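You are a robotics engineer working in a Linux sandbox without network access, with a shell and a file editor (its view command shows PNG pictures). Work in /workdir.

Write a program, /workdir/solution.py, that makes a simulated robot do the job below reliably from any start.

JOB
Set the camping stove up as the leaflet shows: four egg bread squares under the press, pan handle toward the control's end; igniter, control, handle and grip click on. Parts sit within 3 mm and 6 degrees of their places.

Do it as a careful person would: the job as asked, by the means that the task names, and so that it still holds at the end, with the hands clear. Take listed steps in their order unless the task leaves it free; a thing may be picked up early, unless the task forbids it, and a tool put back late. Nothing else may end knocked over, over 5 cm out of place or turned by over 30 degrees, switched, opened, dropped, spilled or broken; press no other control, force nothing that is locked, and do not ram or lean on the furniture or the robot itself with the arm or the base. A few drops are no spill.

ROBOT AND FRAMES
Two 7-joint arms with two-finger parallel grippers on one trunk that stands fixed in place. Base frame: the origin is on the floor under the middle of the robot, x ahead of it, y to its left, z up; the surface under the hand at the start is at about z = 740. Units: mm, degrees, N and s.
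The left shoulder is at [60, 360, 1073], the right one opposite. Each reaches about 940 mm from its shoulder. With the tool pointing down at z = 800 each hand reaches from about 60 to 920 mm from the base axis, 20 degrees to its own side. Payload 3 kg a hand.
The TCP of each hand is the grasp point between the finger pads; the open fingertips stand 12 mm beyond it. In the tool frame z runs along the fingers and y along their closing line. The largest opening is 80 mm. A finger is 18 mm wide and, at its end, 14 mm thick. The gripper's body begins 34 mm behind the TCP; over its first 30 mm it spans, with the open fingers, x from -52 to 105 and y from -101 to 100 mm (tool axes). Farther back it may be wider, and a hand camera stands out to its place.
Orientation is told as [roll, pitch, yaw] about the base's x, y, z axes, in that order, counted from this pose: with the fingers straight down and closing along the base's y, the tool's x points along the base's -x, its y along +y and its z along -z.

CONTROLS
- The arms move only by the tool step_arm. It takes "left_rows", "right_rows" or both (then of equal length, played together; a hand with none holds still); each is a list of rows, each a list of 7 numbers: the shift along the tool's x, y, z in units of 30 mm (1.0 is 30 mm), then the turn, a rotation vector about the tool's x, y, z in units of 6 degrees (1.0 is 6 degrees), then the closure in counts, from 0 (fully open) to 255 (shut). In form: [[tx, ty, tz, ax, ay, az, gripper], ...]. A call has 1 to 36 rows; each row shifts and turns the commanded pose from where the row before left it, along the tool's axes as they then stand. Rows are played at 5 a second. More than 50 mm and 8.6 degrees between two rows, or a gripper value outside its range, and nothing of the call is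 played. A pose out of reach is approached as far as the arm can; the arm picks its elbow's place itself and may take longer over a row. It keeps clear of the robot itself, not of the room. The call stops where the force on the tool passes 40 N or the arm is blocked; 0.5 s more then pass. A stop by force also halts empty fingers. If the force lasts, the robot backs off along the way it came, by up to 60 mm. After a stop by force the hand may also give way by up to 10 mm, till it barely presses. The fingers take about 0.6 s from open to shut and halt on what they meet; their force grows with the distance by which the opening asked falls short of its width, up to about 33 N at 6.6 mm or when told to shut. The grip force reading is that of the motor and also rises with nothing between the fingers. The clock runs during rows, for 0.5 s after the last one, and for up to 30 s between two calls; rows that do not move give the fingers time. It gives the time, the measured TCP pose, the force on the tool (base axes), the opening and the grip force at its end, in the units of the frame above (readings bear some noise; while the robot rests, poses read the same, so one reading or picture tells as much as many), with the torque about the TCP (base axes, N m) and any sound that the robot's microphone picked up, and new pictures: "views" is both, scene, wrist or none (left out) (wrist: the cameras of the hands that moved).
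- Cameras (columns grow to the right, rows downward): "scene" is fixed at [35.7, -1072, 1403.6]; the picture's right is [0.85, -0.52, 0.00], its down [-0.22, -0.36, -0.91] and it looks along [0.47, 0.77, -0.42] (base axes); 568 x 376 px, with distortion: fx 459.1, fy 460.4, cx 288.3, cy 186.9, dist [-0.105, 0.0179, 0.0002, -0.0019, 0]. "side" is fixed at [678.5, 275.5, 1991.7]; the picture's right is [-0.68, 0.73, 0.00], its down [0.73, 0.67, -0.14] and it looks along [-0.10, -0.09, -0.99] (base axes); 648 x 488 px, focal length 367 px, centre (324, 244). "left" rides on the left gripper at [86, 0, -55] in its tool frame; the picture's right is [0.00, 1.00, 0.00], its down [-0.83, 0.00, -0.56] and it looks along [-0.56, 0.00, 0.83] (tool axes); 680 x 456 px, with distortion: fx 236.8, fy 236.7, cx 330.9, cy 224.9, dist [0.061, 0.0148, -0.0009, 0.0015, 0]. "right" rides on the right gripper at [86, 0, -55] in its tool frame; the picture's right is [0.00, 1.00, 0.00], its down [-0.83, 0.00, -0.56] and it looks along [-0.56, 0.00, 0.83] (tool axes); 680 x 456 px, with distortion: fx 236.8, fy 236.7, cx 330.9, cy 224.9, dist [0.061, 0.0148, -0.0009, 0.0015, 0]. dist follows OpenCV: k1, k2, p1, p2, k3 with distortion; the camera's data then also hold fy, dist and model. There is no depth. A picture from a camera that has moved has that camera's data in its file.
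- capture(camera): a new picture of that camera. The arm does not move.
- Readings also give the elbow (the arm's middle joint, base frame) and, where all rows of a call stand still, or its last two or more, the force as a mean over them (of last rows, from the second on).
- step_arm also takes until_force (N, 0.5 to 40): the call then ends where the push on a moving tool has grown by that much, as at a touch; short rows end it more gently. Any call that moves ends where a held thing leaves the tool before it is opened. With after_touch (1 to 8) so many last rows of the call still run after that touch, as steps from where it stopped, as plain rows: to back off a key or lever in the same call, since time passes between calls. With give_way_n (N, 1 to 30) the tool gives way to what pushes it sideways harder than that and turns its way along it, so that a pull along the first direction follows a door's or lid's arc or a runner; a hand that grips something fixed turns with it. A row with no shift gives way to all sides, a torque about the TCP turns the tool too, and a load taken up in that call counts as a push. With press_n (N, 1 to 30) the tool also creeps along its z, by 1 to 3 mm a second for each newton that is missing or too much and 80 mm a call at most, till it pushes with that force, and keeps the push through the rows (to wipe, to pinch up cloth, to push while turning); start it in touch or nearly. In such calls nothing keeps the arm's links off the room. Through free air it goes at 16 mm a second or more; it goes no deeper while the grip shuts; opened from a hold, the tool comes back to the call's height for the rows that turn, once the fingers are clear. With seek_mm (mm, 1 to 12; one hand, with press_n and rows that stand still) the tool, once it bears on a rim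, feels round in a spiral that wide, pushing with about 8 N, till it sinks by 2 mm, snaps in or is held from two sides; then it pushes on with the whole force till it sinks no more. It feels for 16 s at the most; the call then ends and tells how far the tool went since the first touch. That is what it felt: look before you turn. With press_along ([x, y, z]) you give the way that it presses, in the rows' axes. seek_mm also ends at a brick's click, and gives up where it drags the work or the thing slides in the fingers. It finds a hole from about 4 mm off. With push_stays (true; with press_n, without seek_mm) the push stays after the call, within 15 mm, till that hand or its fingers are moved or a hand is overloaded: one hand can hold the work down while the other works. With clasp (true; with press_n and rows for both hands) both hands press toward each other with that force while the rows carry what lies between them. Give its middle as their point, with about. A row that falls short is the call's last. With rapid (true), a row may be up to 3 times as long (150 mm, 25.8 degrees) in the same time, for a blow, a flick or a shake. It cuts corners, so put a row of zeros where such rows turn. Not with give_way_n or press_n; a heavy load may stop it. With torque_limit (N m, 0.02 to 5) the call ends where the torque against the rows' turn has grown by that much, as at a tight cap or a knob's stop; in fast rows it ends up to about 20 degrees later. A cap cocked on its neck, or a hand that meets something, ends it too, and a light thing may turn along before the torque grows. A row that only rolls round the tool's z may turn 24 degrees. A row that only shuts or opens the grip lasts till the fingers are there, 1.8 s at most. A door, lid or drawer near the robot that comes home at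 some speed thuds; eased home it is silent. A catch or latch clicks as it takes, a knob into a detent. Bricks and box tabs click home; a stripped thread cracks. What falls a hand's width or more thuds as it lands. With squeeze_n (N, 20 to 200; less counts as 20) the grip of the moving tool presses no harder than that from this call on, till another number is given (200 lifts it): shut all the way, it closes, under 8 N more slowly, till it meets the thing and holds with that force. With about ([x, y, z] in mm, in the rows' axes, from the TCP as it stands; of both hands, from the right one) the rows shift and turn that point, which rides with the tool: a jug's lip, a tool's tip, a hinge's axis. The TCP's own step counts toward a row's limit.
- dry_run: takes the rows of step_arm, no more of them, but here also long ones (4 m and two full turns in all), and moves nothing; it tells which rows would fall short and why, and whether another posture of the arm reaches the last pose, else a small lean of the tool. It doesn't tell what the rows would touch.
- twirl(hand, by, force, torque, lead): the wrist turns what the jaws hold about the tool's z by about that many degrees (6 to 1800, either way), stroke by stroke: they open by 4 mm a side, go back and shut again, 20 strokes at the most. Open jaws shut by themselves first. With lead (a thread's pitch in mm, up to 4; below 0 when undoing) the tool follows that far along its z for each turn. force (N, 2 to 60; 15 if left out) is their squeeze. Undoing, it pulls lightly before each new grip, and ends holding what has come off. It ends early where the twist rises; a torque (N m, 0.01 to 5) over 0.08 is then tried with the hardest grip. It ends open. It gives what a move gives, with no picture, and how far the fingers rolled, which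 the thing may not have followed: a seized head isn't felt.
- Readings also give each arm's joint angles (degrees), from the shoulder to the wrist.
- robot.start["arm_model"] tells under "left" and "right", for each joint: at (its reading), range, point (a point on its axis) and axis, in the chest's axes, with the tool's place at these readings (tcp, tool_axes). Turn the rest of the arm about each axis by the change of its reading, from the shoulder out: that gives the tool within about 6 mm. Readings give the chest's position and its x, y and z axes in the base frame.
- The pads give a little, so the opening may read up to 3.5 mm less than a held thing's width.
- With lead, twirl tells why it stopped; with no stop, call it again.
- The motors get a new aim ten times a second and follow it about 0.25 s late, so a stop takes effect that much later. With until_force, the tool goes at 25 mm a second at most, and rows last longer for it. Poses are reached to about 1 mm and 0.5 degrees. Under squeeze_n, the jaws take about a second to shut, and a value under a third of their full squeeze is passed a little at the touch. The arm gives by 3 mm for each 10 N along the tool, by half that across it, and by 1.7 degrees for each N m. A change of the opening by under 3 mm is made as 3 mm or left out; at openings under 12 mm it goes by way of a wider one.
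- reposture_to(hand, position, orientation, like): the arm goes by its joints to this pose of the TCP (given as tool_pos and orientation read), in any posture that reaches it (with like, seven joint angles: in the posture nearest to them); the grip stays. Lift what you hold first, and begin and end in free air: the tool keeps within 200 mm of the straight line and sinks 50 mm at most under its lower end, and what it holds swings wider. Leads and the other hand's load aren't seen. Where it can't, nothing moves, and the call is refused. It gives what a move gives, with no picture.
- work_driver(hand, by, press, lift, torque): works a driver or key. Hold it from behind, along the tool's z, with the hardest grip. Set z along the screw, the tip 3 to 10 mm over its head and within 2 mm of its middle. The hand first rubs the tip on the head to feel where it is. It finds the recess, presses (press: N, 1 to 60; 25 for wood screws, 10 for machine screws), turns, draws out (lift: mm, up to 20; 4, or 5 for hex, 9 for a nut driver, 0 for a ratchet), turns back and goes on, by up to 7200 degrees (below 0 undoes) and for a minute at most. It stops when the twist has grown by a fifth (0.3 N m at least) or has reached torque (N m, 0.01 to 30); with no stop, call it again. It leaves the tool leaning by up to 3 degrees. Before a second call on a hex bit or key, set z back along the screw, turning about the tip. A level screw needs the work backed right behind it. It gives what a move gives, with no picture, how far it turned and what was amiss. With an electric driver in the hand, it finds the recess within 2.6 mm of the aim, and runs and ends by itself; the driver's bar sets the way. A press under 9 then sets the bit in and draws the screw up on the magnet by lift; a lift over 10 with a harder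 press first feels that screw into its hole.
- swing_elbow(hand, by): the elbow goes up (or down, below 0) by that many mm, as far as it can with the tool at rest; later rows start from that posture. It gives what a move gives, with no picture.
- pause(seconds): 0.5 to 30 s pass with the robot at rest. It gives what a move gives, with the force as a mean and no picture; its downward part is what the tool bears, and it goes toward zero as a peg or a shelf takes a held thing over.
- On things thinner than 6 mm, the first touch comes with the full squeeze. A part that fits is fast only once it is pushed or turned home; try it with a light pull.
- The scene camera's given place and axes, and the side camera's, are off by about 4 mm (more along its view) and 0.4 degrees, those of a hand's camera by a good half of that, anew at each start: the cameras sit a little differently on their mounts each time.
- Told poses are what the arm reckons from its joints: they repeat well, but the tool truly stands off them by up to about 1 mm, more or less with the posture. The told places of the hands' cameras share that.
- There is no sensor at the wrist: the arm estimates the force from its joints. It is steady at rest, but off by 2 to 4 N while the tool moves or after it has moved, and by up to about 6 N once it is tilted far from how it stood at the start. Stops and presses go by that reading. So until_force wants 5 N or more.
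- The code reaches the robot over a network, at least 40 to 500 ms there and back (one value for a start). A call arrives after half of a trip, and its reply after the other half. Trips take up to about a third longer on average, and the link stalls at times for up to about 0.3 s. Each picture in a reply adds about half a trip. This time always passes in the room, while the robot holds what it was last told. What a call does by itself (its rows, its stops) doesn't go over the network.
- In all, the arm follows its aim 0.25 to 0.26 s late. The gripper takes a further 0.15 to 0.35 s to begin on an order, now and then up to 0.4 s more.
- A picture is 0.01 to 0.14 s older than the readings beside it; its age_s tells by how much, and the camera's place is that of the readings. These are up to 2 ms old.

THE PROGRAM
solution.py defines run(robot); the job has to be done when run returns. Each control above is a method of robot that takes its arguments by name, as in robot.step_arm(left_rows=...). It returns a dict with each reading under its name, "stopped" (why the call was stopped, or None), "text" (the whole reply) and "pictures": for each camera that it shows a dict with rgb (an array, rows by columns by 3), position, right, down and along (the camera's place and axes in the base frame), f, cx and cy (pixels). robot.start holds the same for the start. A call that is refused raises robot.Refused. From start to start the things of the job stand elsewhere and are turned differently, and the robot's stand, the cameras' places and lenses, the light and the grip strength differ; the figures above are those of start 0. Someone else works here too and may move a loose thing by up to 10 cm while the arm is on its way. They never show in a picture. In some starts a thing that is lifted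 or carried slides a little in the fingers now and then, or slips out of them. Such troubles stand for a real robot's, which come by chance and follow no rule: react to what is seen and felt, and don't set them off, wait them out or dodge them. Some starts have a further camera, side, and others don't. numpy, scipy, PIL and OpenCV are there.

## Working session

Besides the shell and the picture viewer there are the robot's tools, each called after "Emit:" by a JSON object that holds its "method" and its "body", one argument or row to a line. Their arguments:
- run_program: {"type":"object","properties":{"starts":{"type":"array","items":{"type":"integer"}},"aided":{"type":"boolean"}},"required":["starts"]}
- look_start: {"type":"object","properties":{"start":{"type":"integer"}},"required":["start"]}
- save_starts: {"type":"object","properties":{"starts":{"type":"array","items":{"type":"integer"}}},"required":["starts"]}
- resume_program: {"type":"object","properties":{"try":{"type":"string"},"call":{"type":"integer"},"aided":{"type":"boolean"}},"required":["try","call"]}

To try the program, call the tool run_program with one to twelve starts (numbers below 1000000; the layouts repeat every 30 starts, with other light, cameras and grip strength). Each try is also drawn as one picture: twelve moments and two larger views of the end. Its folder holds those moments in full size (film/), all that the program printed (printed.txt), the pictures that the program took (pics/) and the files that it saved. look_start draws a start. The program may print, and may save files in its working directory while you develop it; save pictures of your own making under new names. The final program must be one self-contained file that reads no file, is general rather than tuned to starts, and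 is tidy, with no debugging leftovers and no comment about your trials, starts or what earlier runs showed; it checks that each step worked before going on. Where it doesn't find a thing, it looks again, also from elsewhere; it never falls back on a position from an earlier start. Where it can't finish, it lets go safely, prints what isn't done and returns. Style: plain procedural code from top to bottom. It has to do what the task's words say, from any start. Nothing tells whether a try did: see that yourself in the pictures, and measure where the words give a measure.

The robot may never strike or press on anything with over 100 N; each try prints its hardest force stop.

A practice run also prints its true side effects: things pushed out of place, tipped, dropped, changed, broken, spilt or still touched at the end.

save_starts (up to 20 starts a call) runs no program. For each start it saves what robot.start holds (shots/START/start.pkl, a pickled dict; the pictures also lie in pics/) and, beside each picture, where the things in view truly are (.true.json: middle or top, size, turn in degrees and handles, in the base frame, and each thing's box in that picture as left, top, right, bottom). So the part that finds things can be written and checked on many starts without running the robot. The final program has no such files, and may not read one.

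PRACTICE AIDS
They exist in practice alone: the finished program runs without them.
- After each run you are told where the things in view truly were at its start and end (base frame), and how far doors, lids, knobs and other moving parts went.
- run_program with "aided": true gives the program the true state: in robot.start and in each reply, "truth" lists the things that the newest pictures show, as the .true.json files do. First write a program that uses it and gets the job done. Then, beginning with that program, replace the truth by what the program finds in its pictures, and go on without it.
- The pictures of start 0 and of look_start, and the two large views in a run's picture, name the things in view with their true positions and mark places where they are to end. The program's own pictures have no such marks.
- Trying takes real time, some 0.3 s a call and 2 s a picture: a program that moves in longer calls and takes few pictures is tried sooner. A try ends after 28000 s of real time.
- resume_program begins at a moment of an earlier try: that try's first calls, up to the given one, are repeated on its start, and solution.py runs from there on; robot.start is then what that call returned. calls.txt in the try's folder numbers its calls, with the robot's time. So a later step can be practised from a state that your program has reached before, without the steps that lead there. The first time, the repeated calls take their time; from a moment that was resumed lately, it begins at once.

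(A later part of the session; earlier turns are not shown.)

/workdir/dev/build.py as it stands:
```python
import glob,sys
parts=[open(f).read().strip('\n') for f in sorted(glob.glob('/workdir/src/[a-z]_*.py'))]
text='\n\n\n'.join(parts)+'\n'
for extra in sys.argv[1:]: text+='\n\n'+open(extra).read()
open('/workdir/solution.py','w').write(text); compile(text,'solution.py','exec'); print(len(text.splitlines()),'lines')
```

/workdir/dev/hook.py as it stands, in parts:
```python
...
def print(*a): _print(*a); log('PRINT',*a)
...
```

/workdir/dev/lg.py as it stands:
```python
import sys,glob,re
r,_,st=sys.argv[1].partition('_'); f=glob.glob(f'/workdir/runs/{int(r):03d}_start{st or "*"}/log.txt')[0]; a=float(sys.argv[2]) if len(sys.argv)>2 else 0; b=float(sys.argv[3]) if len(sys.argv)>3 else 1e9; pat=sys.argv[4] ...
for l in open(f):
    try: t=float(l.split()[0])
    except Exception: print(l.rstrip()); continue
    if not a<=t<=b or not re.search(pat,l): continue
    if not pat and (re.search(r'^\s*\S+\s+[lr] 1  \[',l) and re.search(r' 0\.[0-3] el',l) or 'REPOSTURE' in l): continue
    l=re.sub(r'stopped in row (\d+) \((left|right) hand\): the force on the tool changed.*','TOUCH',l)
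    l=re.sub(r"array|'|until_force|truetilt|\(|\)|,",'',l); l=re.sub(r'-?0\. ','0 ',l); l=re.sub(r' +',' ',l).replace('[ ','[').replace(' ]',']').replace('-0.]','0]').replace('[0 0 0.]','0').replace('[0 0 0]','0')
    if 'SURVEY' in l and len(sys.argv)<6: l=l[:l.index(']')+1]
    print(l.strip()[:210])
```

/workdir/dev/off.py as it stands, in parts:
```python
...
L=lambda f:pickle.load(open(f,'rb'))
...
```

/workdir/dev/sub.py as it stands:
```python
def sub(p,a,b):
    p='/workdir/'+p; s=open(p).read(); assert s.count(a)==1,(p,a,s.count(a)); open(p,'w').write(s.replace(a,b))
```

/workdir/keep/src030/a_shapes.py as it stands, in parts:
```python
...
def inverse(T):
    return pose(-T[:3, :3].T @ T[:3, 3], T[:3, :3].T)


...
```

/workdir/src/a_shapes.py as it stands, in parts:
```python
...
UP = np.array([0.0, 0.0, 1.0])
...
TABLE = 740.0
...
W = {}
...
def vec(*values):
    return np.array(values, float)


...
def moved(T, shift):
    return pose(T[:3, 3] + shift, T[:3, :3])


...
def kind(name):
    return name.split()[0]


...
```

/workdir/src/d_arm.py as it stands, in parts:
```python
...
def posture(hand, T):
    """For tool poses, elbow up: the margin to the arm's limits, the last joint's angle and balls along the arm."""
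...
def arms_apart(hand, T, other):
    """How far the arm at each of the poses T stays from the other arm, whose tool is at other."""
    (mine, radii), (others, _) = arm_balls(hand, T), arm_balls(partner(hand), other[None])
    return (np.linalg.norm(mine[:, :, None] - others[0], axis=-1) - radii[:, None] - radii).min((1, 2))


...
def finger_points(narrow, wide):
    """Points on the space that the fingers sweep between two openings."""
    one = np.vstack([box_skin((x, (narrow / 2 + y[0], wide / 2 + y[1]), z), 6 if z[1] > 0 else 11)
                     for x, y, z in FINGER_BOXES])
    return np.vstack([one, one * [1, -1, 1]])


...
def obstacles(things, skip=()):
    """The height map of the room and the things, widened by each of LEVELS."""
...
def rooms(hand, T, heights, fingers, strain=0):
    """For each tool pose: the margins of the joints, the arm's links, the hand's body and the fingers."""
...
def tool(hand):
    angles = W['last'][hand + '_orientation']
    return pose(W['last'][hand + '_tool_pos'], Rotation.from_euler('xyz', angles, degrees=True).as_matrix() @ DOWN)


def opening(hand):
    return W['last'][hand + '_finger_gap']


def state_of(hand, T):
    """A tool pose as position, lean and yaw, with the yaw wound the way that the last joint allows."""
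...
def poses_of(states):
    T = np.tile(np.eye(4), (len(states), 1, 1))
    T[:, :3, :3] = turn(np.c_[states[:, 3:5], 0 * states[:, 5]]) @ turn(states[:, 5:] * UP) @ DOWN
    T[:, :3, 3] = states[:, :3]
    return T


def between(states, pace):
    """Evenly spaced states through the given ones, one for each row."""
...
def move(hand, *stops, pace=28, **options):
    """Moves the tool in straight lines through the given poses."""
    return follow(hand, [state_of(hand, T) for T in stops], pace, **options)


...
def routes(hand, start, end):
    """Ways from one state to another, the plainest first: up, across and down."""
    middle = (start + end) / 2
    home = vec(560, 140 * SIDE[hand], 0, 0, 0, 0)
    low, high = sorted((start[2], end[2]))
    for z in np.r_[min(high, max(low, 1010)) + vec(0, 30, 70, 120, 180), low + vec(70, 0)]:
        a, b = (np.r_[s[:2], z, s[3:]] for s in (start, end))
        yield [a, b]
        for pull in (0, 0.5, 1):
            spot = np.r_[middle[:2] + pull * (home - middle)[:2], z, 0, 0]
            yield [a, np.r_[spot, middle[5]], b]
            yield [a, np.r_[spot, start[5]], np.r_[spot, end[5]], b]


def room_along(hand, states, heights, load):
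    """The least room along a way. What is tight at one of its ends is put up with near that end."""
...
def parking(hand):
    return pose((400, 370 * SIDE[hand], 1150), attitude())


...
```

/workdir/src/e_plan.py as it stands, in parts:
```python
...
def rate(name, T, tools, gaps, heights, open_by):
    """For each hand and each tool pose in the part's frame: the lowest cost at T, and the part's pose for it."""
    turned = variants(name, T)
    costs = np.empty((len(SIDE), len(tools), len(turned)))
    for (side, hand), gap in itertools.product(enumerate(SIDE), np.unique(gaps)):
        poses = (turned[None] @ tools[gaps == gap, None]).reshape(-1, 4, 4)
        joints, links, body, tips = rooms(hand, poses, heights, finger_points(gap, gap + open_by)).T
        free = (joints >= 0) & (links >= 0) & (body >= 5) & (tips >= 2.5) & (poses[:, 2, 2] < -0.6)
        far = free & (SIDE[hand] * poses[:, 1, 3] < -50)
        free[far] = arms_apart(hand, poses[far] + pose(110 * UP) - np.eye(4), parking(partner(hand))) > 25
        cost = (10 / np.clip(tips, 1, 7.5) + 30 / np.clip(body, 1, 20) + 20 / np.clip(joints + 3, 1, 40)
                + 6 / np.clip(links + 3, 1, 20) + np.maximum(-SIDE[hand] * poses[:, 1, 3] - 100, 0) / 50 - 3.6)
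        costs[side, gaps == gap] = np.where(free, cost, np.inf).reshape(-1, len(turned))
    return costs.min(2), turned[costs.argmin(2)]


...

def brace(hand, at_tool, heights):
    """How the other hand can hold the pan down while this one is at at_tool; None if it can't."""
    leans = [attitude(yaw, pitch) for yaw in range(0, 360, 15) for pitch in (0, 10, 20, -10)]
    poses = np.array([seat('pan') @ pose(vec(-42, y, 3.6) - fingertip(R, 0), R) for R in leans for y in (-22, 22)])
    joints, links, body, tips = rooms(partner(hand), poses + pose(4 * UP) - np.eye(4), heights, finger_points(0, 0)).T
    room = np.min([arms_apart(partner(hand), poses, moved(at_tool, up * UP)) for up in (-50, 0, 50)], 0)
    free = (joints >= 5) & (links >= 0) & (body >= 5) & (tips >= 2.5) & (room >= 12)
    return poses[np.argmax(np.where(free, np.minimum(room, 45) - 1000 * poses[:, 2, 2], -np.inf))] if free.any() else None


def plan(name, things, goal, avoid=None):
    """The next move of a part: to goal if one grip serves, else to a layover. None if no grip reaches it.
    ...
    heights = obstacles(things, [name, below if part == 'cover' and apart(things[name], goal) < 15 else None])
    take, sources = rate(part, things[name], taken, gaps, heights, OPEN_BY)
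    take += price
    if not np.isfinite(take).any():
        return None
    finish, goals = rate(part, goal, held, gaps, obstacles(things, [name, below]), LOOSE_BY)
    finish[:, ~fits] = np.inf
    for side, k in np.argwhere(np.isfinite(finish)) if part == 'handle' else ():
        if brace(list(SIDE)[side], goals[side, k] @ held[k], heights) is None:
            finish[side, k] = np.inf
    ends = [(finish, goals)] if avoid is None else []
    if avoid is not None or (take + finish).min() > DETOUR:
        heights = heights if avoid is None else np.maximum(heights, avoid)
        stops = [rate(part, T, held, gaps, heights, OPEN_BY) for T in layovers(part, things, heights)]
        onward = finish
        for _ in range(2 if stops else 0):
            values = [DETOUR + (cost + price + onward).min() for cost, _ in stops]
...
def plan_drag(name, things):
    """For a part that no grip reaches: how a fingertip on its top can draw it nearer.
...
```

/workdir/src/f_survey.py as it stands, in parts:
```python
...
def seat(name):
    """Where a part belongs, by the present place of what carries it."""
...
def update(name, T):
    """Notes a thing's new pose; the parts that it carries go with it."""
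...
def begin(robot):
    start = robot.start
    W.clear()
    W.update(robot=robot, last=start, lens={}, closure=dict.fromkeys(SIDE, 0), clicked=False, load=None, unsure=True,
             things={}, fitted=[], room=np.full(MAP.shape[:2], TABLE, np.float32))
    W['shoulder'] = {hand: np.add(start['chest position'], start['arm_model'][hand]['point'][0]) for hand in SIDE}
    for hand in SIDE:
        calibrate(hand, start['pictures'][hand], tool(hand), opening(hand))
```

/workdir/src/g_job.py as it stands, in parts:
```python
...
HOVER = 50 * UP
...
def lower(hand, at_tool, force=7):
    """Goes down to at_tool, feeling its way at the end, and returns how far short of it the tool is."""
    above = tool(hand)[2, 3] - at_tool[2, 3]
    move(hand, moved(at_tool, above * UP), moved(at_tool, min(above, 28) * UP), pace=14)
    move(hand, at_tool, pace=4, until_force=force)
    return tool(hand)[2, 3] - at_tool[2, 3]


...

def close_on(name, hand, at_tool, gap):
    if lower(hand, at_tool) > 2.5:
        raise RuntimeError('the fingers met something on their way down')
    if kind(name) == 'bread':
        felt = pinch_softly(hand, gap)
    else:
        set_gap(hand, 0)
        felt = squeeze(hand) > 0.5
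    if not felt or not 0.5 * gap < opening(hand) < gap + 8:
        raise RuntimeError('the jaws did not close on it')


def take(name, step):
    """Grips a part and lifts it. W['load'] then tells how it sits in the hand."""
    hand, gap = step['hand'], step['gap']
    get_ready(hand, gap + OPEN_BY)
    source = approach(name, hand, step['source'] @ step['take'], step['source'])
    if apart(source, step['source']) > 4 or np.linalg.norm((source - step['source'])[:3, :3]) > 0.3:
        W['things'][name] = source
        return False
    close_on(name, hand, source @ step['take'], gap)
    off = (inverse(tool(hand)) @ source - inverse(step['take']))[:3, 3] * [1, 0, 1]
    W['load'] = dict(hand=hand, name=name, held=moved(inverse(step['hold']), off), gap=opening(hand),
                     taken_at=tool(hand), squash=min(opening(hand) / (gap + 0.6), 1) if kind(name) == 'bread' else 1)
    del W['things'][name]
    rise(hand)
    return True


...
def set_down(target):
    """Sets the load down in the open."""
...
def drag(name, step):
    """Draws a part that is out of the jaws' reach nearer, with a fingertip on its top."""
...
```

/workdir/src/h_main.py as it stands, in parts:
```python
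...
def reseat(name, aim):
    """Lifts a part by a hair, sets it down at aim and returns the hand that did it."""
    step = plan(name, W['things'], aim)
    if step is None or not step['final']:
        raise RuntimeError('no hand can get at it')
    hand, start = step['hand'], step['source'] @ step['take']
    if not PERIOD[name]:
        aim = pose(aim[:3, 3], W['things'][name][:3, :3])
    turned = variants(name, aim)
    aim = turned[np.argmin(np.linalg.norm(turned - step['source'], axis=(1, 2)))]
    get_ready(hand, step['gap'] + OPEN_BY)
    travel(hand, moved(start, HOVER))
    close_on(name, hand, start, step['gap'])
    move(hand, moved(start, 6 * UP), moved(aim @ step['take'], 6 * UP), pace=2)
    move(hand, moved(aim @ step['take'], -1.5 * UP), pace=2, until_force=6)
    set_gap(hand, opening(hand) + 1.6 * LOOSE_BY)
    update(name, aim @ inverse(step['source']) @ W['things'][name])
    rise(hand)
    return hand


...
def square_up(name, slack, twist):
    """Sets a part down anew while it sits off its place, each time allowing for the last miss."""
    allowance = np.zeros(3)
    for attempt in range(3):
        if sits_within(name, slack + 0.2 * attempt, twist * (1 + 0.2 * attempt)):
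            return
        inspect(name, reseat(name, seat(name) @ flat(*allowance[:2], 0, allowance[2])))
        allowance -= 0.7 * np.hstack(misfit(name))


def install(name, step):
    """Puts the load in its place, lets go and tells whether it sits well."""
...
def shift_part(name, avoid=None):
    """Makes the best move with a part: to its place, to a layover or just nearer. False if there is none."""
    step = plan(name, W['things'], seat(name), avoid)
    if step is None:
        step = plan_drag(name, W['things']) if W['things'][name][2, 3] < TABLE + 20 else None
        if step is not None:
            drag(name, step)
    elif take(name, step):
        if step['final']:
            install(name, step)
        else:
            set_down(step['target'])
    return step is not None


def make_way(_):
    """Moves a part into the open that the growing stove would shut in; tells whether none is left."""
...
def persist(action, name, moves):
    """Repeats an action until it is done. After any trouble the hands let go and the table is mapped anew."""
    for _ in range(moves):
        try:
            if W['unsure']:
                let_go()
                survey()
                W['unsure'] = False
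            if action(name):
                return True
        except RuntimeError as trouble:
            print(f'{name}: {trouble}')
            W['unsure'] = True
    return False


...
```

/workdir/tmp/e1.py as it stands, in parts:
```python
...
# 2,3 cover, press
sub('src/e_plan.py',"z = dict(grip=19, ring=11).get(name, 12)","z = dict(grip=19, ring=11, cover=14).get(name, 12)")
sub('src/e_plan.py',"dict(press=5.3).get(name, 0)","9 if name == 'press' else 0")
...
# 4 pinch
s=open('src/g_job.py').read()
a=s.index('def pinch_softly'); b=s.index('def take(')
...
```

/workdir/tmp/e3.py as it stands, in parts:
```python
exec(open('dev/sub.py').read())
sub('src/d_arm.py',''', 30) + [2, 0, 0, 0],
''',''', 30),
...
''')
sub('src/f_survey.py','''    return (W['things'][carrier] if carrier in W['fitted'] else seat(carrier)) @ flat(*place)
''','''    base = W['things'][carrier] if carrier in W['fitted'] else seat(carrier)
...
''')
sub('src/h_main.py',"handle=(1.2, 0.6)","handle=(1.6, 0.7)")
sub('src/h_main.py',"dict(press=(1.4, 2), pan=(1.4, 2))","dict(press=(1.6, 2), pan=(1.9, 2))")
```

Emit:
{"method": "run_program", "body": {
  "starts": [5,7,8,9],
  "aided": true
}}

```text
start 5: the program ran to its end; ended at 656 s after 350 calls; force stops 0; side effects: none; picture: runs/034_start5/film.png
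truly, at the start (base frame, mm): camping stove middle [525.0, 59.0, 778.0], turned 166.0 degrees; drip bowl middle [639.0, 565.0, 747.0], turned -160.0 degrees; burner base middle [498.0, -122.0, 751.0], turned -162.0 degrees; flame ring middle [690.0, -232.0, 745.0], turned 76.0 degrees; flame cover middle [861.0, -281.0, 747.0], turned 91.0 degrees; pot stand middle [906.0, 537.0, 763.0], turned -5.0 degrees; griddle pan middle [645.0, 323.0, 756.0], turned -15.0 degrees; egg bread square middle [725.0, 137.0, 749.0], turned 13.0 degrees; egg bread square middle [802.0, 136.0, 749.0], turned -89.0 degrees; egg bread square middle [810.0, 11.0, 749.0], turned -83.0 degrees; egg bread square middle [729.0, 37.0, 749.0], turned -76.0 degrees; bread press middle [858.0, 356.0, 757.0], turned -100.0 degrees; igniter middle [756.0, -49.0, 747.0], turned 13.0 degrees; gas control middle [865.0, -199.0, 750.0], turned 8.0 degrees; griddle handle middle [738.0, -123.0, 748.0], turned 162.0 degrees; press grip middle [518.0, -203.0, 753.0], turned -106.0 degrees
truly, at the end (base frame, mm): camping stove middle [524.0, 59.0, 778.0], turned 166.0 degrees; drip bowl middle [555.0, 58.0, 805.0], turned -177.0 degrees; burner base middle [555.0, 59.0, 813.0], turned -147.0 degrees; flame ring middle [554.0, 58.0, 825.0], turned 91.0 degrees; pot stand middle [555.0, 57.0, 824.0], turned 76.0 degrees; griddle pan middle [538.0, 62.0, 864.0], turned 166.0 degrees; egg bread square middle [725.0, 137.0, 749.0], turned 13.0 degrees; egg bread square middle [802.0, 136.0, 749.0], turned -89.0 degrees; egg bread square middle [810.0, 11.0, 749.0], turned -83.0 degrees; egg bread square middle [729.0, 37.0, 749.0], turned -76.0 degrees; bread press middle [858.0, 356.0, 757.0],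 turned -100.0 degrees; gas control middle [453.0, 140.0, 809.0], turned 166.0 degrees; griddle handle middle [723.0, -100.0, 748.0], turned 0.0 degrees; press grip middle [518.0, -203.0, 753.0], turned -106.0 degrees; white hen egg middle [575.0, -447.0, 775.0], turned -90.0 degrees; brown hen egg middle [575.0, -535.0, 775.0], turned -90.0 degrees
handle: there is no free way for the left hand
handle: there is no free way for the left hand
handle: there is no free way for the left hand
handle: there is no free way for the left hand
handle: there is no free way for the left hand
gave up (dev limit)
TRUE MISFIT bowl 0.6, base 0.5, ring 1.0, cover 0.6, stand 1.5/0, pan 1.0/0, bread 134.7/27 dz-112, bread 207.7/15 dz-112, bread 222.6/21 dz-112, bread 137.6/28 dz-112, press 424.8/4 dz-130, igniter 0.6, control 0.8/0, handle 281.2/-166 dz-130, grip 264.1 dz-152

start 7: the program ran to its end; ended at 1195 s after 603 calls; force stops 0; side effects: none; picture: runs/034_start7/film.png
truly, at the start (base frame, mm): camping stove middle [634.0, -27.0, 778.0], turned -94.0 degrees; drip bowl middle [559.0, 433.0, 747.0], turned -54.0 degrees; burner base middle [400.0, -212.0, 751.0], turned -26.0 degrees; flame ring middle [633.0, -224.0, 745.0], turned 20.0 degrees; flame cover middle [737.0, -276.0, 747.0], turned 66.0 degrees; pot stand middle [891.0, 420.0, 763.0], turned 37.0 degrees; griddle pan middle [637.0, 207.0, 756.0], turned -3.0 degrees; egg bread square middle [801.0, 69.0, 749.0], turned -83.0 degrees; egg bread square middle [804.0, -1.0, 749.0], turned -91.0 degrees; egg bread square middle [429.0, -89.0, 749.0], turned 43.0 degrees; egg bread square middle [791.0, -75.0, 749.0], turned 110.0 degrees; bread press middle [867.0, 215.0, 757.0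], turned -97.0 degrees; igniter middle [436.0, 33.0, 747.0], turned -5.0 degrees; gas control middle [795.0, -162.0, 750.0], turned 121.0 degrees; griddle handle middle [499.0, -212.0, 748.0], turned -89.0 degrees; press grip middle [866.0, -406.0, 753.0], turned -143.0 degrees
truly, at the end (base frame, mm): camping stove middle [634.0, -28.0, 778.0], turned -93.0 degrees; drip bowl middle [628.0, 2.0, 805.0], turned -134.0 degrees; burner base middle [628.0, 2.0, 813.0], turned 91.0 degrees; flame ring middle [628.0, 2.0, 825.0], turned -104.0 degrees; pot stand middle [629.0, 2.0, 824.0], turned -93.0 degrees; griddle pan middle [628.0, -15.0, 864.0], turned -93.0 degrees; egg bread square middle [594.0, 42.0, 861.0], turned -93.0 degrees; egg bread square middle [590.0, -32.0, 861.0], turned 87.0 degrees; egg bread square middle [663.0, -37.0, 861.0], turned -93.0 degrees; bread press middle [627.0, 2.0, 887.0], turned -3.0 degrees; gas control middle [567.0, -113.0, 809.0], turned -94.0 degrees; griddle handle middle [621.0, -150.0, 878.0], turned -93.0 degrees; press grip middle [627.0, 2.0, 905.0], turned 64.0 degrees
press: it is no longer in the hand
The stove is set up.
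TRUE MISFIT bowl 0.7, base 0.7, ring 0.7, cover 1.7, stand 0.5/0, pan 0.9/0, bread 1.1/-1, bread 1.0/0, bread 1.6/0, bread 1.2/0, press 1.6/0, igniter 0.8, control 0.6/-1, handle 1.1/0, grip 1.6

start 8: the program ran to its end; ended at 1291 s after 712 calls; force stops 0; side effects: none; picture: runs/034_start8/film.png
truly, at the start (base frame, mm): camping stove middle [649.0, 73.0, 778.0], turned -87.0 degrees; drip bowl middle [566.0, 535.0, 747.0], turned -7.0 degrees; burner base middle [459.0, -1.0, 751.0], turned -93.0 degrees; flame ring middle [660.0, -237.0, 745.0], turned 0.0 degrees; flame cover middle [562.0, -195.0, 747.0], turned -60.0 degrees; pot stand middle [857.0, 526.0, 763.0], turned -82.0 degrees; griddle pan middle [642.0, 312.0, 756.0], turned -6.0 degrees; egg bread square middle [803.0, 186.0, 749.0], turned -79.0 degrees; egg bread square middle [809.0, 105.0, 749.0], turned -90.0 degrees; egg bread square middle [804.0, -26.0, 749.0], turned -100.0 degrees; egg bread square middle [844.0, -294.0, 749.0], turned 23.0 degrees; bread press middle [848.0, 325.0, 757.0], turned -72.0 degrees; igniter middle [646.0, -176.0, 747.0], turned 159.0 degrees; gas control middle [773.0, -176.0, 750.0], turned -105.0 degrees; griddle handle middle [357.0, -43.0, 748.0], turned 117.0 degrees; press grip middle [699.0, -308.0, 753.0], turned -149.0 degrees
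truly, at the end (base frame, mm): camping stove middle [649.0, 73.0, 778.0], turned -87.0 degrees; drip bowl middle [641.0, 102.0, 805.0], turned -63.0 degrees; burner base middle [641.0, 102.0, 813.0], turned -165.0 degrees; flame ring middle [641.0, 103.0, 825.0], turned -42.0 degrees; pot stand middle [642.0, 103.0, 824.0], turned 3.0 degrees; griddle pan middle [641.0, 87.0, 864.0], turned -87.0 degrees; egg bread square middle [605.0, 65.0, 861.0], turned 3.0 degrees; egg bread square middle [678.0, 68.0, 861.0], turned 93.0 degrees; egg bread square middle [601.0, 140.0, 861.0], turned 93.0 degrees; bread press middle [641.0, 103.0, 887.0], turned 93.0 degrees; igniter middle [601.0, 101.0, 814.0], turned -16.0 degrees; gas control middle [592.0, -18.0, 809.0], turned -88.0 degrees; griddle handle middle [649.0, -47.0, 878.0], turned -86.0 degrees; press grip middle [641.0, 103.0, 905.0], turned 123.0 degrees; white hen egg middle [575.0, -447.0, 775.0], turned -90.0 degrees; brown hen egg middle [575.0, -535.0, 775.0], turned -90.0 degrees
making way: it is no longer in the hand
bowl: it is no longer in the hand
handle: the other hand has no room to hold the pan
The stove is set up.
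TRUE MISFIT bowl 0.8, base 0.8, ring 0.7, cover 0.7, stand 1.6/0, pan 0.9/0, bread 1.9/0, bread 2.2/0, bread 1.8/0, bread 0.1/0, press 0.7/0, igniter 0.7, control 0.3/-1, handle 1.7/1, grip 0.7

start 9: the program ran to its end; ended at 909 s after 521 calls; force stops 0; side effects: none; picture: runs/034_start9/film.png
truly, at the start (base frame, mm): camping stove middle [644.0, 17.0, 778.0], turned -90.0 degrees; drip bowl middle [481.0, 470.0, 747.0], turned 80.0 degrees; burner base middle [386.0, -199.0, 751.0], turned 102.0 degrees; flame ring middle [661.0, -253.0, 745.0], turned -94.0 degrees; flame cover middle [789.0, -262.0, 747.0], turned -125.0 degrees; pot stand middle [780.0, 460.0, 763.0], turned -20.0 degrees; griddle pan middle [581.0, 261.0, 756.0], turned 92.0 degrees; egg bread square middle [780.0, 213.0, 749.0], turned -36.0 degrees; egg bread square middle [441.0, -43.0, 749.0], turned -1.0 degrees; egg bread square middle [788.0, -116.0, 749.0], turned 84.0 degrees; egg bread square middle [798.0, 96.0, 749.0], turned -14.0 degrees; bread press middle [917.0, 258.0, 757.0], turned -103.0 degrees; igniter middle [515.0, 68.0, 747.0], turned -128.0 degrees; gas control middle [401.0, -108.0, 750.0], turned 0.0 degrees; griddle handle middle [536.0, -253.0, 748.0], turned -125.0 degrees; press grip middle [650.0, -169.0, 753.0], turned -47.0 degrees
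truly, at the end (base frame, mm): camping stove middle [644.0, 17.0, 778.0], turned -90.0 degrees; drip bowl middle [638.0, 47.0, 805.0], turned -9.0 degrees; burner base middle [638.0, 47.0, 813.0], turned 133.0 degrees; flame ring middle [638.0, 47.0, 825.0], turned -109.0 degrees; pot stand middle [639.0, 47.0, 824.0], turned 0.0 degrees; griddle pan middle [637.0, 30.0, 864.0], turned -90.0 degrees; egg bread square middle [600.0, 10.0, 861.0], turned 0.0 degrees; egg bread square middle [601.0, 84.0, 861.0], turned 0.0 degrees; egg bread square middle [676.0, 9.0, 861.0], turned 180.0 degrees; bread press middle [637.0, 48.0, 887.0], turned 90.0 degrees; igniter middle [597.0, 47.0, 814.0], turned -66.0 degrees; gas control middle [582.0, -71.0, 809.0], turned -90.0 degrees; griddle handle middle [637.0, -105.0, 878.0], turned -90.0 degrees; press grip middle [637.0, 48.0, 905.0], turned 132.0 degrees; white hen egg middle [575.0, -497.0, 775.0], turned -90.0 degrees
The stove is set up.
TRUE MISFIT bowl 1.0, base 1.0, ring 1.0, cover 0.0, stand 2.0/0, pan 0.5/0, bread 0.8/0, bread 1.7/0, bread 1.5/0, bread 1.5/-0, press 1.0/-0, igniter 0.0, control 0.0/0, handle 0.5/0, grip 1.0
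```

```bash
cd /workdir; cp -r src keep/src034; python3 dev/lg.py 034_5 0 2000 'PRINT|PLAN|DRAG|SURVEY|MISFIT|END|REPOST' | cut -c1-150 | head -50; echo; python3 dev/lg.py 034_8 0 2000 'PRINT|PLAN handle|DRAG|SURVEY|MISFIT|END' | cut -c1-150
```

```text
29.5 SURVEY missing []
29.5 PLAN igniter right layover c36.4 take [758.1 -47.8 753.3 0 0 191.4] put [603.9 -154.9 753.3 0 0 120]
52.5 REPOSTURE right 35 10 j3 20.0 5.4 moved 0.6 y -325.8 [716. -156. 1008.]
56.1 REPOSTURE right 22 9 j3 15.5 6.4 moved 0.7 y -264.0 [757. -48. 1010.]
75.7 PLAN igniter right layover c20.1 take [605.9 -155.8 756.2 36.4 21. -60] put [603. -23.4 814.6 46.1 13.3 106.1]
81.6 REPOSTURE right 51 51 j3 -18.0 -18.0 moved 0.2 y -232.0 [604. -155. 807.]
85.3 REPOSTURE right 54 23 j3 -20.6 -9.0 moved 0.5 y -235.0 [606. -155. 806.]
103.0 REPOSTURE right 40 40 j3 17.1 17.1 moved 0.1 y -306.2 [603. -24. 864.]
109.7 PLAN igniter right final c3.1 take [599.6 -12.4 812.8 -4.9 1.2 76.1] put [564.5 97.6 817. -3.6 3.5 46.1]
135.0 PLAN control right final c4.6 take [863.6 -199.6 756.1 10.7 -13.2 39.] put [454.6 140.3 815.1 -4.7 16.3 195.9]
139.9 REPOSTURE right 39 39 j3 -14.9 -14.9 moved 0.6 y -216.0 [733. -71. 856.]
158.9 REPOSTURE right 51 3 j3 21.1 1.0 moved 0.9 y -197.8 [454. 141. 865.]
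178.3 PLAN handle right layover c21.1 take [786.2 -139.6 755.4 -3.2 -9.5 -18.8] put [671.5 -100 755.4 0 10 180]
189.8 REPOSTURE right 50 15 j3 -19.5 -5.9 moved 0.2 y -182.0 [620 0 855.]
193.7 REPOSTURE right 45 45 j3 -17.5 -17.5 moved 0.1 y -187.0 [620 0 855.]
197.5 REPOSTURE right 78 63 j3 -29.1 -24.0 moved 0.2 y -168.1 [657. -32. 855.]
201.1 REPOSTURE right 62 43 j3 -22.9 -15.9 moved 0.3 y -210.9 [786. -140 805.]
214.2 REPOSTURE right 38 38 j3 14.1 14.1 moved 0.4 y -292.9 [709. -113. 806.]
218.0 REPOSTURE right 80 62 j3 28.7 22.6 moved 0.1 y -326.8 [672. -100 806.]
224.6 PLAN bowl left final c0.5 take [707.3 526.4 757.7 4.5 7.8 -120] put [612.2 3.3 815.7 6.3 6.4 -134.3]
232.1 REPOSTURE right 44 9 j3 26.7 5.8 moved 0.4 y -327.8 [650 -122. 1010.]
246.2 REPOSTURE left 21 2 j3 -15.4 -1.8 moved 0.2 y 381.7 [490 416. 1010.]
272.4 MISFIT bowl -0.1 -0.3 0.0
272.4 PLAN base left final c1.9 take [496.8 -123.1 755.4 9.7 2.6 -75.] put [555.9 58.6 817.4 8.6 5.1 -59.1]
308.8 MISFIT base 0.2 -0.3 0.0
308.8 PLAN ring right final c1.5 take [689.3 -231.6 755.4 -2.6 9.7 15.] put [555.9 59.3 835.4 -5.2 8.6 31.]
317.6 REPOSTURE left 44 44 j3 -9.7 -9.7 moved 0.1 y 400.0 [400 370 1150.]
339.7 REPOSTURE right 36 36 j3 15.5 15.5 moved 0.4 y -228.1 [557. 59. 885.]
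346.4 MISFIT ring 0.2 -0.1 0.0
346.4 PLAN cover right final c3.5 take [859.2 -280.1 757. -8.7 -5. -60] put [555. 58.2 843. -2.7 9.6 195.9]
370.3 REPOSTURE right 68 49 j3 29.0 21.5 moved 0.4 y -293.1 [634. -29. 893.]
374.4 REPOSTURE right 85 22 j3 35.4 9.9 moved 0.6 y -269.8 [555. 58. 892.]
380.8 MISFIT cover 1.2 0.2 0.0
380.8 PLAN stand left final c1.5 take [864.1 503.7 784.9 9.7 -11.5 -139.9] put [584.1 11.6 845.9 12.9 7.7 -59.1]
400.3 REPOSTURE left 23 4 j3 -21.1 -4.3 moved 0.4 y 385.2 [523. 405. 1010.]
428.0 MISFIT stand -0.6 1.3 0.3
428.0 PLAN pan left final c0.7 take [649.3 403.4 760 -8.7 2.4 -15.3] put [535.7 -17.1 868.3 8.7 -2.2 -194.2]
460.7 REPOSTURE left 20 4 j3 15.4 3.2 moved 0.5 y 261.9 [537. -11. 998.]
463.1 MISFIT pan 1.6 -0.6 -0.1
463.1 PLAN handle left final c7.8 take [671.6 -100 755.4 0 10 -179.9] put [456.4 84.4 887. -2.4 -9.7 -14.1]
465.4 PRINT handle: there is no free way for the left hand
473.7 REPOSTURE left 12 2 j3 -20.8 -2.3 moved 0.2 y 342.0 [561. 330 1010.]
498.4 SURVEY missing []
498.4 PLAN handle left final c7.6 take [670.9 -100.7 755.4 -0.1 10 -179.3] put [456. 83.7 887. -2.4 -9.7 -14.]
514.4 PRINT handle: there is no free way for the left hand
534.7 REPOSTURE left 48 48 j3 -10.6 -10.6 moved 0.2 y 404.0 [400 370 1150.]
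545.1 SURVEY missing []
545.1 PLAN handle left final c7.7 take [670.9 -100.8 755.4 -0.1 10 -179.5] put [456.2 84.1 887. -2.4 -9.7 -14.]
561.1 PRINT handle: there is no free way for the left hand
582.1 REPOSTURE left 65 16 j3 -13.9 -3.6 moved 0.2 y 421.2 [400 369. 1150.]

34.9 SURVEY missing []
177.6 PLAN handle left layover c16.4 take [380.6 -88.7 755.4 8.9 4.6 -62.3] put [447.6 136.5 755.4 5. 8.7 -30]
261.2 PRINT making way: it is no longer in the hand
305.5 SURVEY missing []
406.6 PRINT bowl: it is no longer in the hand
442.0 SURVEY missing []
491.5 MISFIT bowl 0.7 0.2 0.0
531.8 MISFIT base 0.5 0.1 0.0
557.6 MISFIT ring -0.8 0.7 0.0
584.6 MISFIT cover -0.1 0.5 0.0
629.2 MISFIT stand 1.3 1.6 -0.5
660.8 MISFIT stand -0.2 -0.5 0.3
706.6 MISFIT pan 0.9 1.8 -0.4
729.7 MISFIT pan -1.4 1.2 -0.1
729.7 PLAN handle right final c1.9 take [448.4 136. 754. 0 0 -29.] put [646.7 4.6 885.6 0 0 92.9]
765.9 PRINT handle: the other hand has no room to hold the pan
830.2 SURVEY missing []
830.2 PLAN handle right final c3.4 take [447.1 135.7 755.4 -4.8 -8.8 -28.9] put [644.8 4.2 887. 10 0.5 92.9]
911.8 MISFIT pan -2.2 0.4 0.3
947.1 MISFIT pan 1.6 1.1 0.2
970.9 MISFIT pan -1.0 1.3 -0.2
1004.8 MISFIT bread 1 4.9 0.5 -0.0
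1015.6 MISFIT bread 1 -0.2 0.6 0.3
1063.8 MISFIT bread 2 5.0 -0.9 0.0
1074.6 MISFIT bread 2 0.8 -0.9 0.0
1125.5 MISFIT bread 3 0.2 3.7 -0.4
1136.2 MISFIT bread 3 0.4 0.0 -0.1
1178.1 MISFIT bread 4 -4.6 -1.0 0.2
1190.0 MISFIT bread 4 0.3 -1.2 -0.3
1225.0 MISFIT press 0.3 0.9 -0.1
1281.5 MISFIT press -0.2 0.1 -0.2
1290.7 PRINT The stove is set up.
1290.7 END real 1334 cpu 87
1290.7 PRINT TRUE MISFIT bowl 0.8 base 0.8 ring 0.7 cover 0.7 stand 1.6/0 pan 0.9/0 bread 1.9/0 bread 2.2/0 bread 1.8/0 bread 0.1/0 press 0.7/0 ignite
```

```bash
cd /workdir && cat > tmp/b14.py <<'EOF'
exec(open('/workdir/dev/off.py').read())
run='034_start5'
W.update(L(sorted(glob.glob(f'/workdir/runs/{run}/w*.pkl'))[-1])); hand='left'
W['last']={'left_finger_gap':39,'right_tool_pos':[400,-370,1150],'right_orientation':[0,0,0]}
st=plan('handle',W['things'],seat('handle')); end=state_of(hand,moved(st['source']@st['take'],HOVER)); start=state_of(hand,parking(hand)); print(end,posture(hand,poses_of(end[None]))[:2])
heights=obstacles(W['things'])
for way in list(routes(hand,start,end)):
    S=between([start,*way,end],15); T=poses_of(S); r=np.c_[rooms(hand,T,heights,finger_points(39,39),30),arms_apart(hand,T,parking('right'))]
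    print(way[1].round(),r.min(0).round(),r.argmin(0),len(T),room_along(hand,S,heights,np.zeros((1,3))))
EOF
python3 tmp/b14.py | awk 'NR==1 || NR%3==2'; python3 dev/lg.py 034_8 729 770 | cut -c1-200
```

```text
[ 671.11 -100.34  805.38   -0.05   10.   -179.69] (array([8.48]), array([-146.27]))
[ 671. -100. 1010.   -0.   10. -180.] [ -6.  76.  20. 110. 179.] [47 61 60 61 49] 62 0
[ 548.  137. 1010.    0.    0.  -90.] [ -6.  76.  20. 110. 179.] [47 61 60 61 49] 62 0
[ 560.  140. 1010.    0.    0.   -0.] [ -6.  76.  20. 110. 179.] [71 85 84 85 73] 86 0
[ 536.  135. 1040.    0.    0.   -0.] [-13.  76.  20. 110. 179.] [70 86 85 86 74] 87 0
[ 560.  140. 1040.    0.    0.  -90.] [-13.  76.  20. 110. 179.] [45 61 60 61 49] 62 0
[ 536.  135. 1080.    0.    0.  -90.] [-24.  76.  20. 110. 179.] [43 62 61 62 50] 63 0
[ 548.  137. 1080.    0.    0.   -0.] [-24.  76.  20. 110. 179.] [66 85 84 85 73] 86 0
[ 671. -100. 1130.   -0.   10. -180.] [-40.  76.  -1.  -1. 179.] [39 61 39 39 49] 62 0
[ 548.  137. 1130.    0.    0.  -90.] [-40.  76.  -1.  -1. 179.] [39 61 39 39 49] 62 0
[ 560.  140. 1130.    0.    0.   -0.] [-40.  76.  -1.  -1. 179.] [63 85 63 63 73] 86 0
[ 536.  135. 1190.    0.    0.   -0.] [-64.  76.  -1.  -1. 179.] [65 91 63 63 79] 92 0
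[ 560.  140. 1190.    0.    0.  -90.] [-64.  76.  -1.  -1. 179.] [40 66 38 38 54] 67 0
[536. 135. 875.   0.   0. -90.] [  8.  76.  20. -43. 200.] [19 62 61 46 57] 63 -42.7664794921875
[548. 137. 875.   0.   0.  -0.] [  8.  76.  20. -38. 200.] [19 85 84 72 80] 86 -38.203125
[ 671. -100.  805.   -0.   10. -180.] [  -7.   73.  -45. -256.  233.] [23 38 42 50 60] 61 0
[548. 137. 805.   0.   0. -90.] [  -7.   66.  -38. -252.  233.] [23 39 47 49 60] 61 0
[560. 140. 805.   0.   0.  -0.] [  -7.   66.  -38. -248.  233.] [23 39 76 76 84] 85 0
729.7 fit stove v [62] s=0.71 d [-0.2 0 0] [0 0 -0.1] | err [0 0.5] z 0.0 yaw -0.1 0
729.7 fit pan v [62] s=0.73 d [1.1 1.5 0] [0 0 -0.1] | err [0.5 1.] z 0.3 yaw -0.1 0
729.7 MISFIT pan -1.4 1.2 -0.1
729.7 PLAN handle right final c1.9 take [448.4 136. 754. 0 0 -29.] put [646.7 4.6 885.6 0 0 92.9]
750.5 fit handle v [63] s=0.59 d [-1.1 0.2 0] [0 0 -0.2] | err [0.3 -0.5] z 0.0 yaw -0.3 0
754.6 r 9 {: 7} [447.5 136.7 754.3] F [-1.0 -1.2 0.0] gap 38.8 0.0 el22
755.9 r 1 [447.4 136.6 754.2] F [-1.0 -1.2 0.0] gap 22.8 39.0 el22
765.9 load handle prior | err [-1.2 1.8] z 4.3 yaw -0.5 2 gap 22.8
765.9 fit handle v [64] s=0.60 d [-0.1 2.2 0.1] [3. 0.2 0.3] | err [-1.1 4.1] z 4.4 yaw -0.2 2
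765.9 fit handle v [64] s=0.57 d [-0.2 5.3 -1.3] [2.1 0.4 0.2] | err [-1.3 7.1] z 3.0 yaw -0.3 2
765.9 fit pan v [64] s=0.68 d [-1.6 0.5 0] 0 | err [-1. 1.5] z 0.3 yaw -0.1 0
765.9 PRINT handle: the other hand has no room to hold the pan
```

```bash
cd /workdir && cat > tmp/e4.py <<'EOF'
exec(open('dev/sub.py').read())
sub('src/d_arm.py','''    for z in np.r_[min(high, max(low, 1010)) + vec(0, 30, 70, 120, 180), low + vec(70, 0)]:
''','''    levels = min(high, max(low, 1010)) + vec(0, 30, 70, -30, -60, 120, -90, 180, -120, -150)
    for z in [*levels[levels > low], low] if high > low + 5 else levels[levels >= low]:
''')
sub('src/d_arm.py','''    for z in [*levels[levels > low], low] if high > low + 5 else levels[levels >= low]:
''','''    for z in [*levels[levels >= low], low]:
''')
sub('src/e_plan.py','''def brace(hand, at_tool, heights):''','''def brace(hand, at_tool, heights, spare=0):''')
sub('src/e_plan.py','''    free = (joints >= 5) & (links >= 0) & (body >= 5) & (tips >= 2.5) & (room >= 12)
''','''    free = (joints >= spare) & (links >= 0) & (body >= 5) & (tips >= 2.5) & (room >= 7 + spare)
''')
sub('src/e_plan.py','''held[k], heights) is None''','''held[k], heights, 8) is None''')
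sub('src/e_plan.py','''        costs[side, gaps == gap] = np.where''','''        setbacks = sum(np.linalg.norm((poses - at) * [1, 1, 1, 0.01], axis=(1, 2)) < 0.8
                       for by, at in W['failed'] if by == hand)
        cost += 4 * np.maximum(setbacks - 1, 0)
        costs[side, gaps == gap] = np.where''')
sub('src/e_plan.py','''the lowest cost at T, and the part's pose for it."""''','''the lowest cost at T, and the part's pose for it.

    Little room costs more, and so does a pose like those at which the hand has failed more than once.
    """''')
sub('src/f_survey.py',"things={}, fitted=[], room","things={}, fitted=[], trying=[], failed=[], room")
sub('src/h_main.py','''    step = plan(name, W['things'], seat(name), avoid)
    if step is None:
        step = plan_drag(name, W['things']) if W['things'][name][2, 3] < TABLE + 20 else None
        if step is not None:
            drag(name, step)
    elif take(name, step):
        if step['final']:
            install(name, step)
        else:
            set_down(step['target'])
    return step is not None
''','''    step = plan(name, W['things'], seat(name), avoid)
    if step is None:
        step = plan_drag(name, W['things']) if W['things'][name][2, 3] < TABLE + 20 else None
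        if step is not None:
            drag(name, step)
        return step is not None
    W['trying'] = [(step['hand'], step['source'] @ step['take']), (step['hand'], step['target'] @ step['hold'])]
    if take(name, step):
        if step['final']:
            install(name, step)
        else:
            set_down(step['target'])
    return True
''')
sub('src/h_main.py','''    for _ in range(moves):
        try:
''','''    W['failed'] = []
    for _ in range(moves):
        W['trying'] = []
        try:
''')
sub('src/h_main.py','''            W['unsure'] = True
''','''            W['failed'] += W['trying']
            W['unsure'] = True
''')
# close_on returns the held pose
sub('src/g_job.py','''def close_on(name, hand, at_tool, gap):
    if lower(hand, at_tool) > 2.5:''','''def close_on(name, step, source):
    """Grips the part that rests at source, and returns its pose in the tool's frame."""
    hand, gap = step['hand'], step['gap']
    if lower(hand, source @ step['take']) > 2.5:''')
sub('src/g_job.py','''        raise RuntimeError('the jaws did not close on it')
''','''        raise RuntimeError('the jaws did not close on it')
    # The jaws centre it along their closing line only.
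    off = (inverse(tool(hand)) @ source - inverse(step['take']))[:3, 3] * [1, 0, 1]
    return moved(inverse(step['hold']), off)
''')
sub('src/g_job.py','''    close_on(name, hand, source @ step['take'], gap)
    off = (inverse(tool(hand)) @ source - inverse(step['take']))[:3, 3] * [1, 0, 1]
    W['load'] = dict(hand=hand, name=name, held=moved(inverse(step['hold']), off), gap=opening(hand),
                     taken_at=tool(hand), squash=min(opening(hand) / (gap + 0.6), 1) if kind(name) == 'bread' else 1)
''','''    held = close_on(name, step, source)
    W['load'] = dict(hand=hand, name=name, held=held, gap=opening(hand), taken_at=tool(hand),
                     squash=min(opening(hand) / (gap + 0.6), 1) if kind(name) == 'bread' else 1)
''')
sub('src/h_main.py','''    close_on(name, hand, start, step['gap'])
    move(hand, moved(start, 6 * UP), moved(aim @ step['take'], 6 * UP), pace=2)
    move(hand, moved(aim @ step['take'], -1.5 * UP), pace=2, until_force=6)
''','''    end = aim @ inverse(close_on(name, step, step['source']))
    move(hand, moved(start, 6 * UP), moved(end, 6 * UP), pace=2)
    move(hand, moved(end, -1.5 * UP), pace=2, until_force=6)
''')
sub('src/h_main.py',"allowance -= 0.7 *","allowance -= 0.5 *")
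EOF
python3 tmp/e4.py; sed -i "s/^exec(open('\/workdir\/dev\/off.py').read())/&; W['failed']=[]/" tmp/b14.py; python3 tmp/b14.py | awk '{print $NF}' | tr '\n' ' '; cat tmp/p1.py; cat dev/off.py | head -30
```

```text
array([-146.27])) 0 0 0 0 0 0 0 0 0 0 0 0 0 0 0 0 0 0 0 0 0 99.0 99.0 99.0 99.0 99.0 99.0 99.0 74.70001220703125 74.70001220703125 74.70001220703125 74.70001220703125 74.70001220703125 74.70001220703125 74.70001220703125 0 0 0 0 0 0 0 44.70001220703125 44.70001220703125 44.70001220703125 44.70001220703125 44.70001220703125 44.70001220703125 44.70001220703125 0 0 0 0 0 0 0 -2.04913330078125 1.09185791015625 5.34832763671875 1.48663330078125 5.43035888671875 2.25787353515625 5.43035888671875 -92.04913330078125 -88.90814208984375 -84.44000244140625 -88.51336669921875 -84.34478759765625 -87.74212646484375 -84.34478759765625 0 0 0 0 0 0 0 exec(open('/workdir/dev/off.py').read())
d=L('shots/0/start.pkl'); W['shoulder']={h:np.array(d['arm_model'][h]['point'][0])+d['chest position'] for h in SIDE}
import os
def take(name,step):
    global line,cur; line+=f" {name[:4]}{name[-1] if ' ' in name else ''}"+f"[{step['hand'][0]} t{180-tilt(step['source']@step['take']):.0f} c{step['cost']:.0f}]"*int(step['cost']>7); cur=name; return True
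def set_down(T): W['things'][cur]=T
def install(name,step): W['things'][name]=step['target']; W['fitted'].append(name)
def drag(name,p):
    global line; line+=f' DRAG {name} {p["shift"].round()}'; W['things'][name]=moved(W['things'][name],p['shift'])
def survey(): pass
def let_go(): pass
for s in map(int,sys.argv[1:]):
    W['room'],W['things']=L(f'tmp/world{s}.pkl'); W['fitted']=['stove']; W['unsure']=False; t0=time.time(); line=f'{s}:'
    for name in SEATS:
        if name in ('bowl','stand'): line+=' {'; persist(make_way,'w',12); line+=' }'
        if not persist(advance,name,4): line+=' FAILED'; break
    print(line,f'{time.time()-t0:.0f}s')
# offline helpers: exec the src modules, load survey data
import glob,pickle,sys,time,json,warnings
warnings.simplefilter('ignore')
for f in sorted(glob.glob('/workdir/src/[a-z]_*.py')): exec(compile(open(f).read(),f,'exec'))
np.set_printoptions(suppress=True,precision=2,linewidth=170)
L=lambda f:pickle.load(open(f,'rb'))
NAMES={'camping stove':'stove','drip bowl':'bowl','burner base':'base','flame ring':'ring','flame cover':'cover','pot stand':'stand','griddle pan':'pan','egg bread square':'bread','bread press':'press','igniter':'igniter','gas control':'control','griddle handle':'handle','press grip':'grip'}
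def true_pose(t):
    n=NAMES[t['name']]; off={'stove':(0,7,0),'pan':(16.5,0,0),'handle':(51.5,0,0)}.get(n,(0,0,0)); p=np.array(t['centre'],float)-spin(t['yaw'])@off; p[2]=t['foot_top_z'][0]
    return n,flat(*p,t['yaw'])
def truth_of(s):
    things={}
    for f in glob.glob(f'/workdir/shots/{s}/pics/*.true.json'):
        for t in json.load(open(f))['things']: things[(t['name'],tuple(t['centre']))]=t
    return [true_pose(t) for t in things.values() if t['name'] in NAMES]
def tool_of(r,h): return pose(r[h+'_tool_pos'],Rotation.from_euler('xyz',r[h+'_orientation'],degrees=True).as_matrix()@DOWN)
def cal_start(s):
    d=L(f'/workdir/shots/{s}/start.pkl'); W['lens']={}
    for h in SIDE: calibrate(h,d['pictures'][h],tool_of(d,h),d[h+'_finger_gap'])
    return d
def old_view(f,h=None):
    p=L(f); h=p.get('hand',h); at=pose(p['position'],np.c_[p['right'],p['down'],p['along']])
    if 'tool' in p: T=pose(*p['tool'])
    else: T=at@inverse(pose(LENS,np.c_[[0,1,0],[-.82646,0,-.563],[-.563,0,.82646]]))
    v=make_view(p,h,T,p.get('gap',80)); v['name']=f.split('/')[-1][:-4]; return v
def overlay(name,T,view,size=300,others=()):
    P=visible_edges(name,T,view,others)[0]
    u=project(view,carry(T,hull(name))); u=np.clip(u,0,[680,456]); lo=u.min(0);hi=u.max(0); c=(lo+hi)/2; k=size/(max(hi-lo)*1.2+10)
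    im=cv2.warpAffine((255*(view['rgb'][:,:,::-1]/255)**.7).astype(np.uint8),np.array([[k,0,size/2-k*c[0]],[0,k,size/2-k*c[1]]]),(size,size),flags=cv2.INTER_CUBIC)
    for q in project(view,P): cv2.circle(im,tuple(int(a) for a in (k*(q-c)+size/2)*16),14,(0,0,255) if kind(name)!='grip' else (0,255,0),-1,cv2.LINE_AA,4)
```

```bash
cd /workdir && python3 dev/build.py dev/hook.py; ls tmp/world*; free -m | head -2; nproc
```

```text
1886 lines
tmp/world1.pkl
tmp/world10.pkl
tmp/world2.pkl
tmp/world3.pkl
tmp/world4.pkl
tmp/world5.pkl
tmp/world6.pkl
tmp/world7.pkl
tmp/world8.pkl
tmp/world9.pkl
               total        used        free      shared  buff/cache   available
Mem:            3984         336        3552          13         327        3648
2
```

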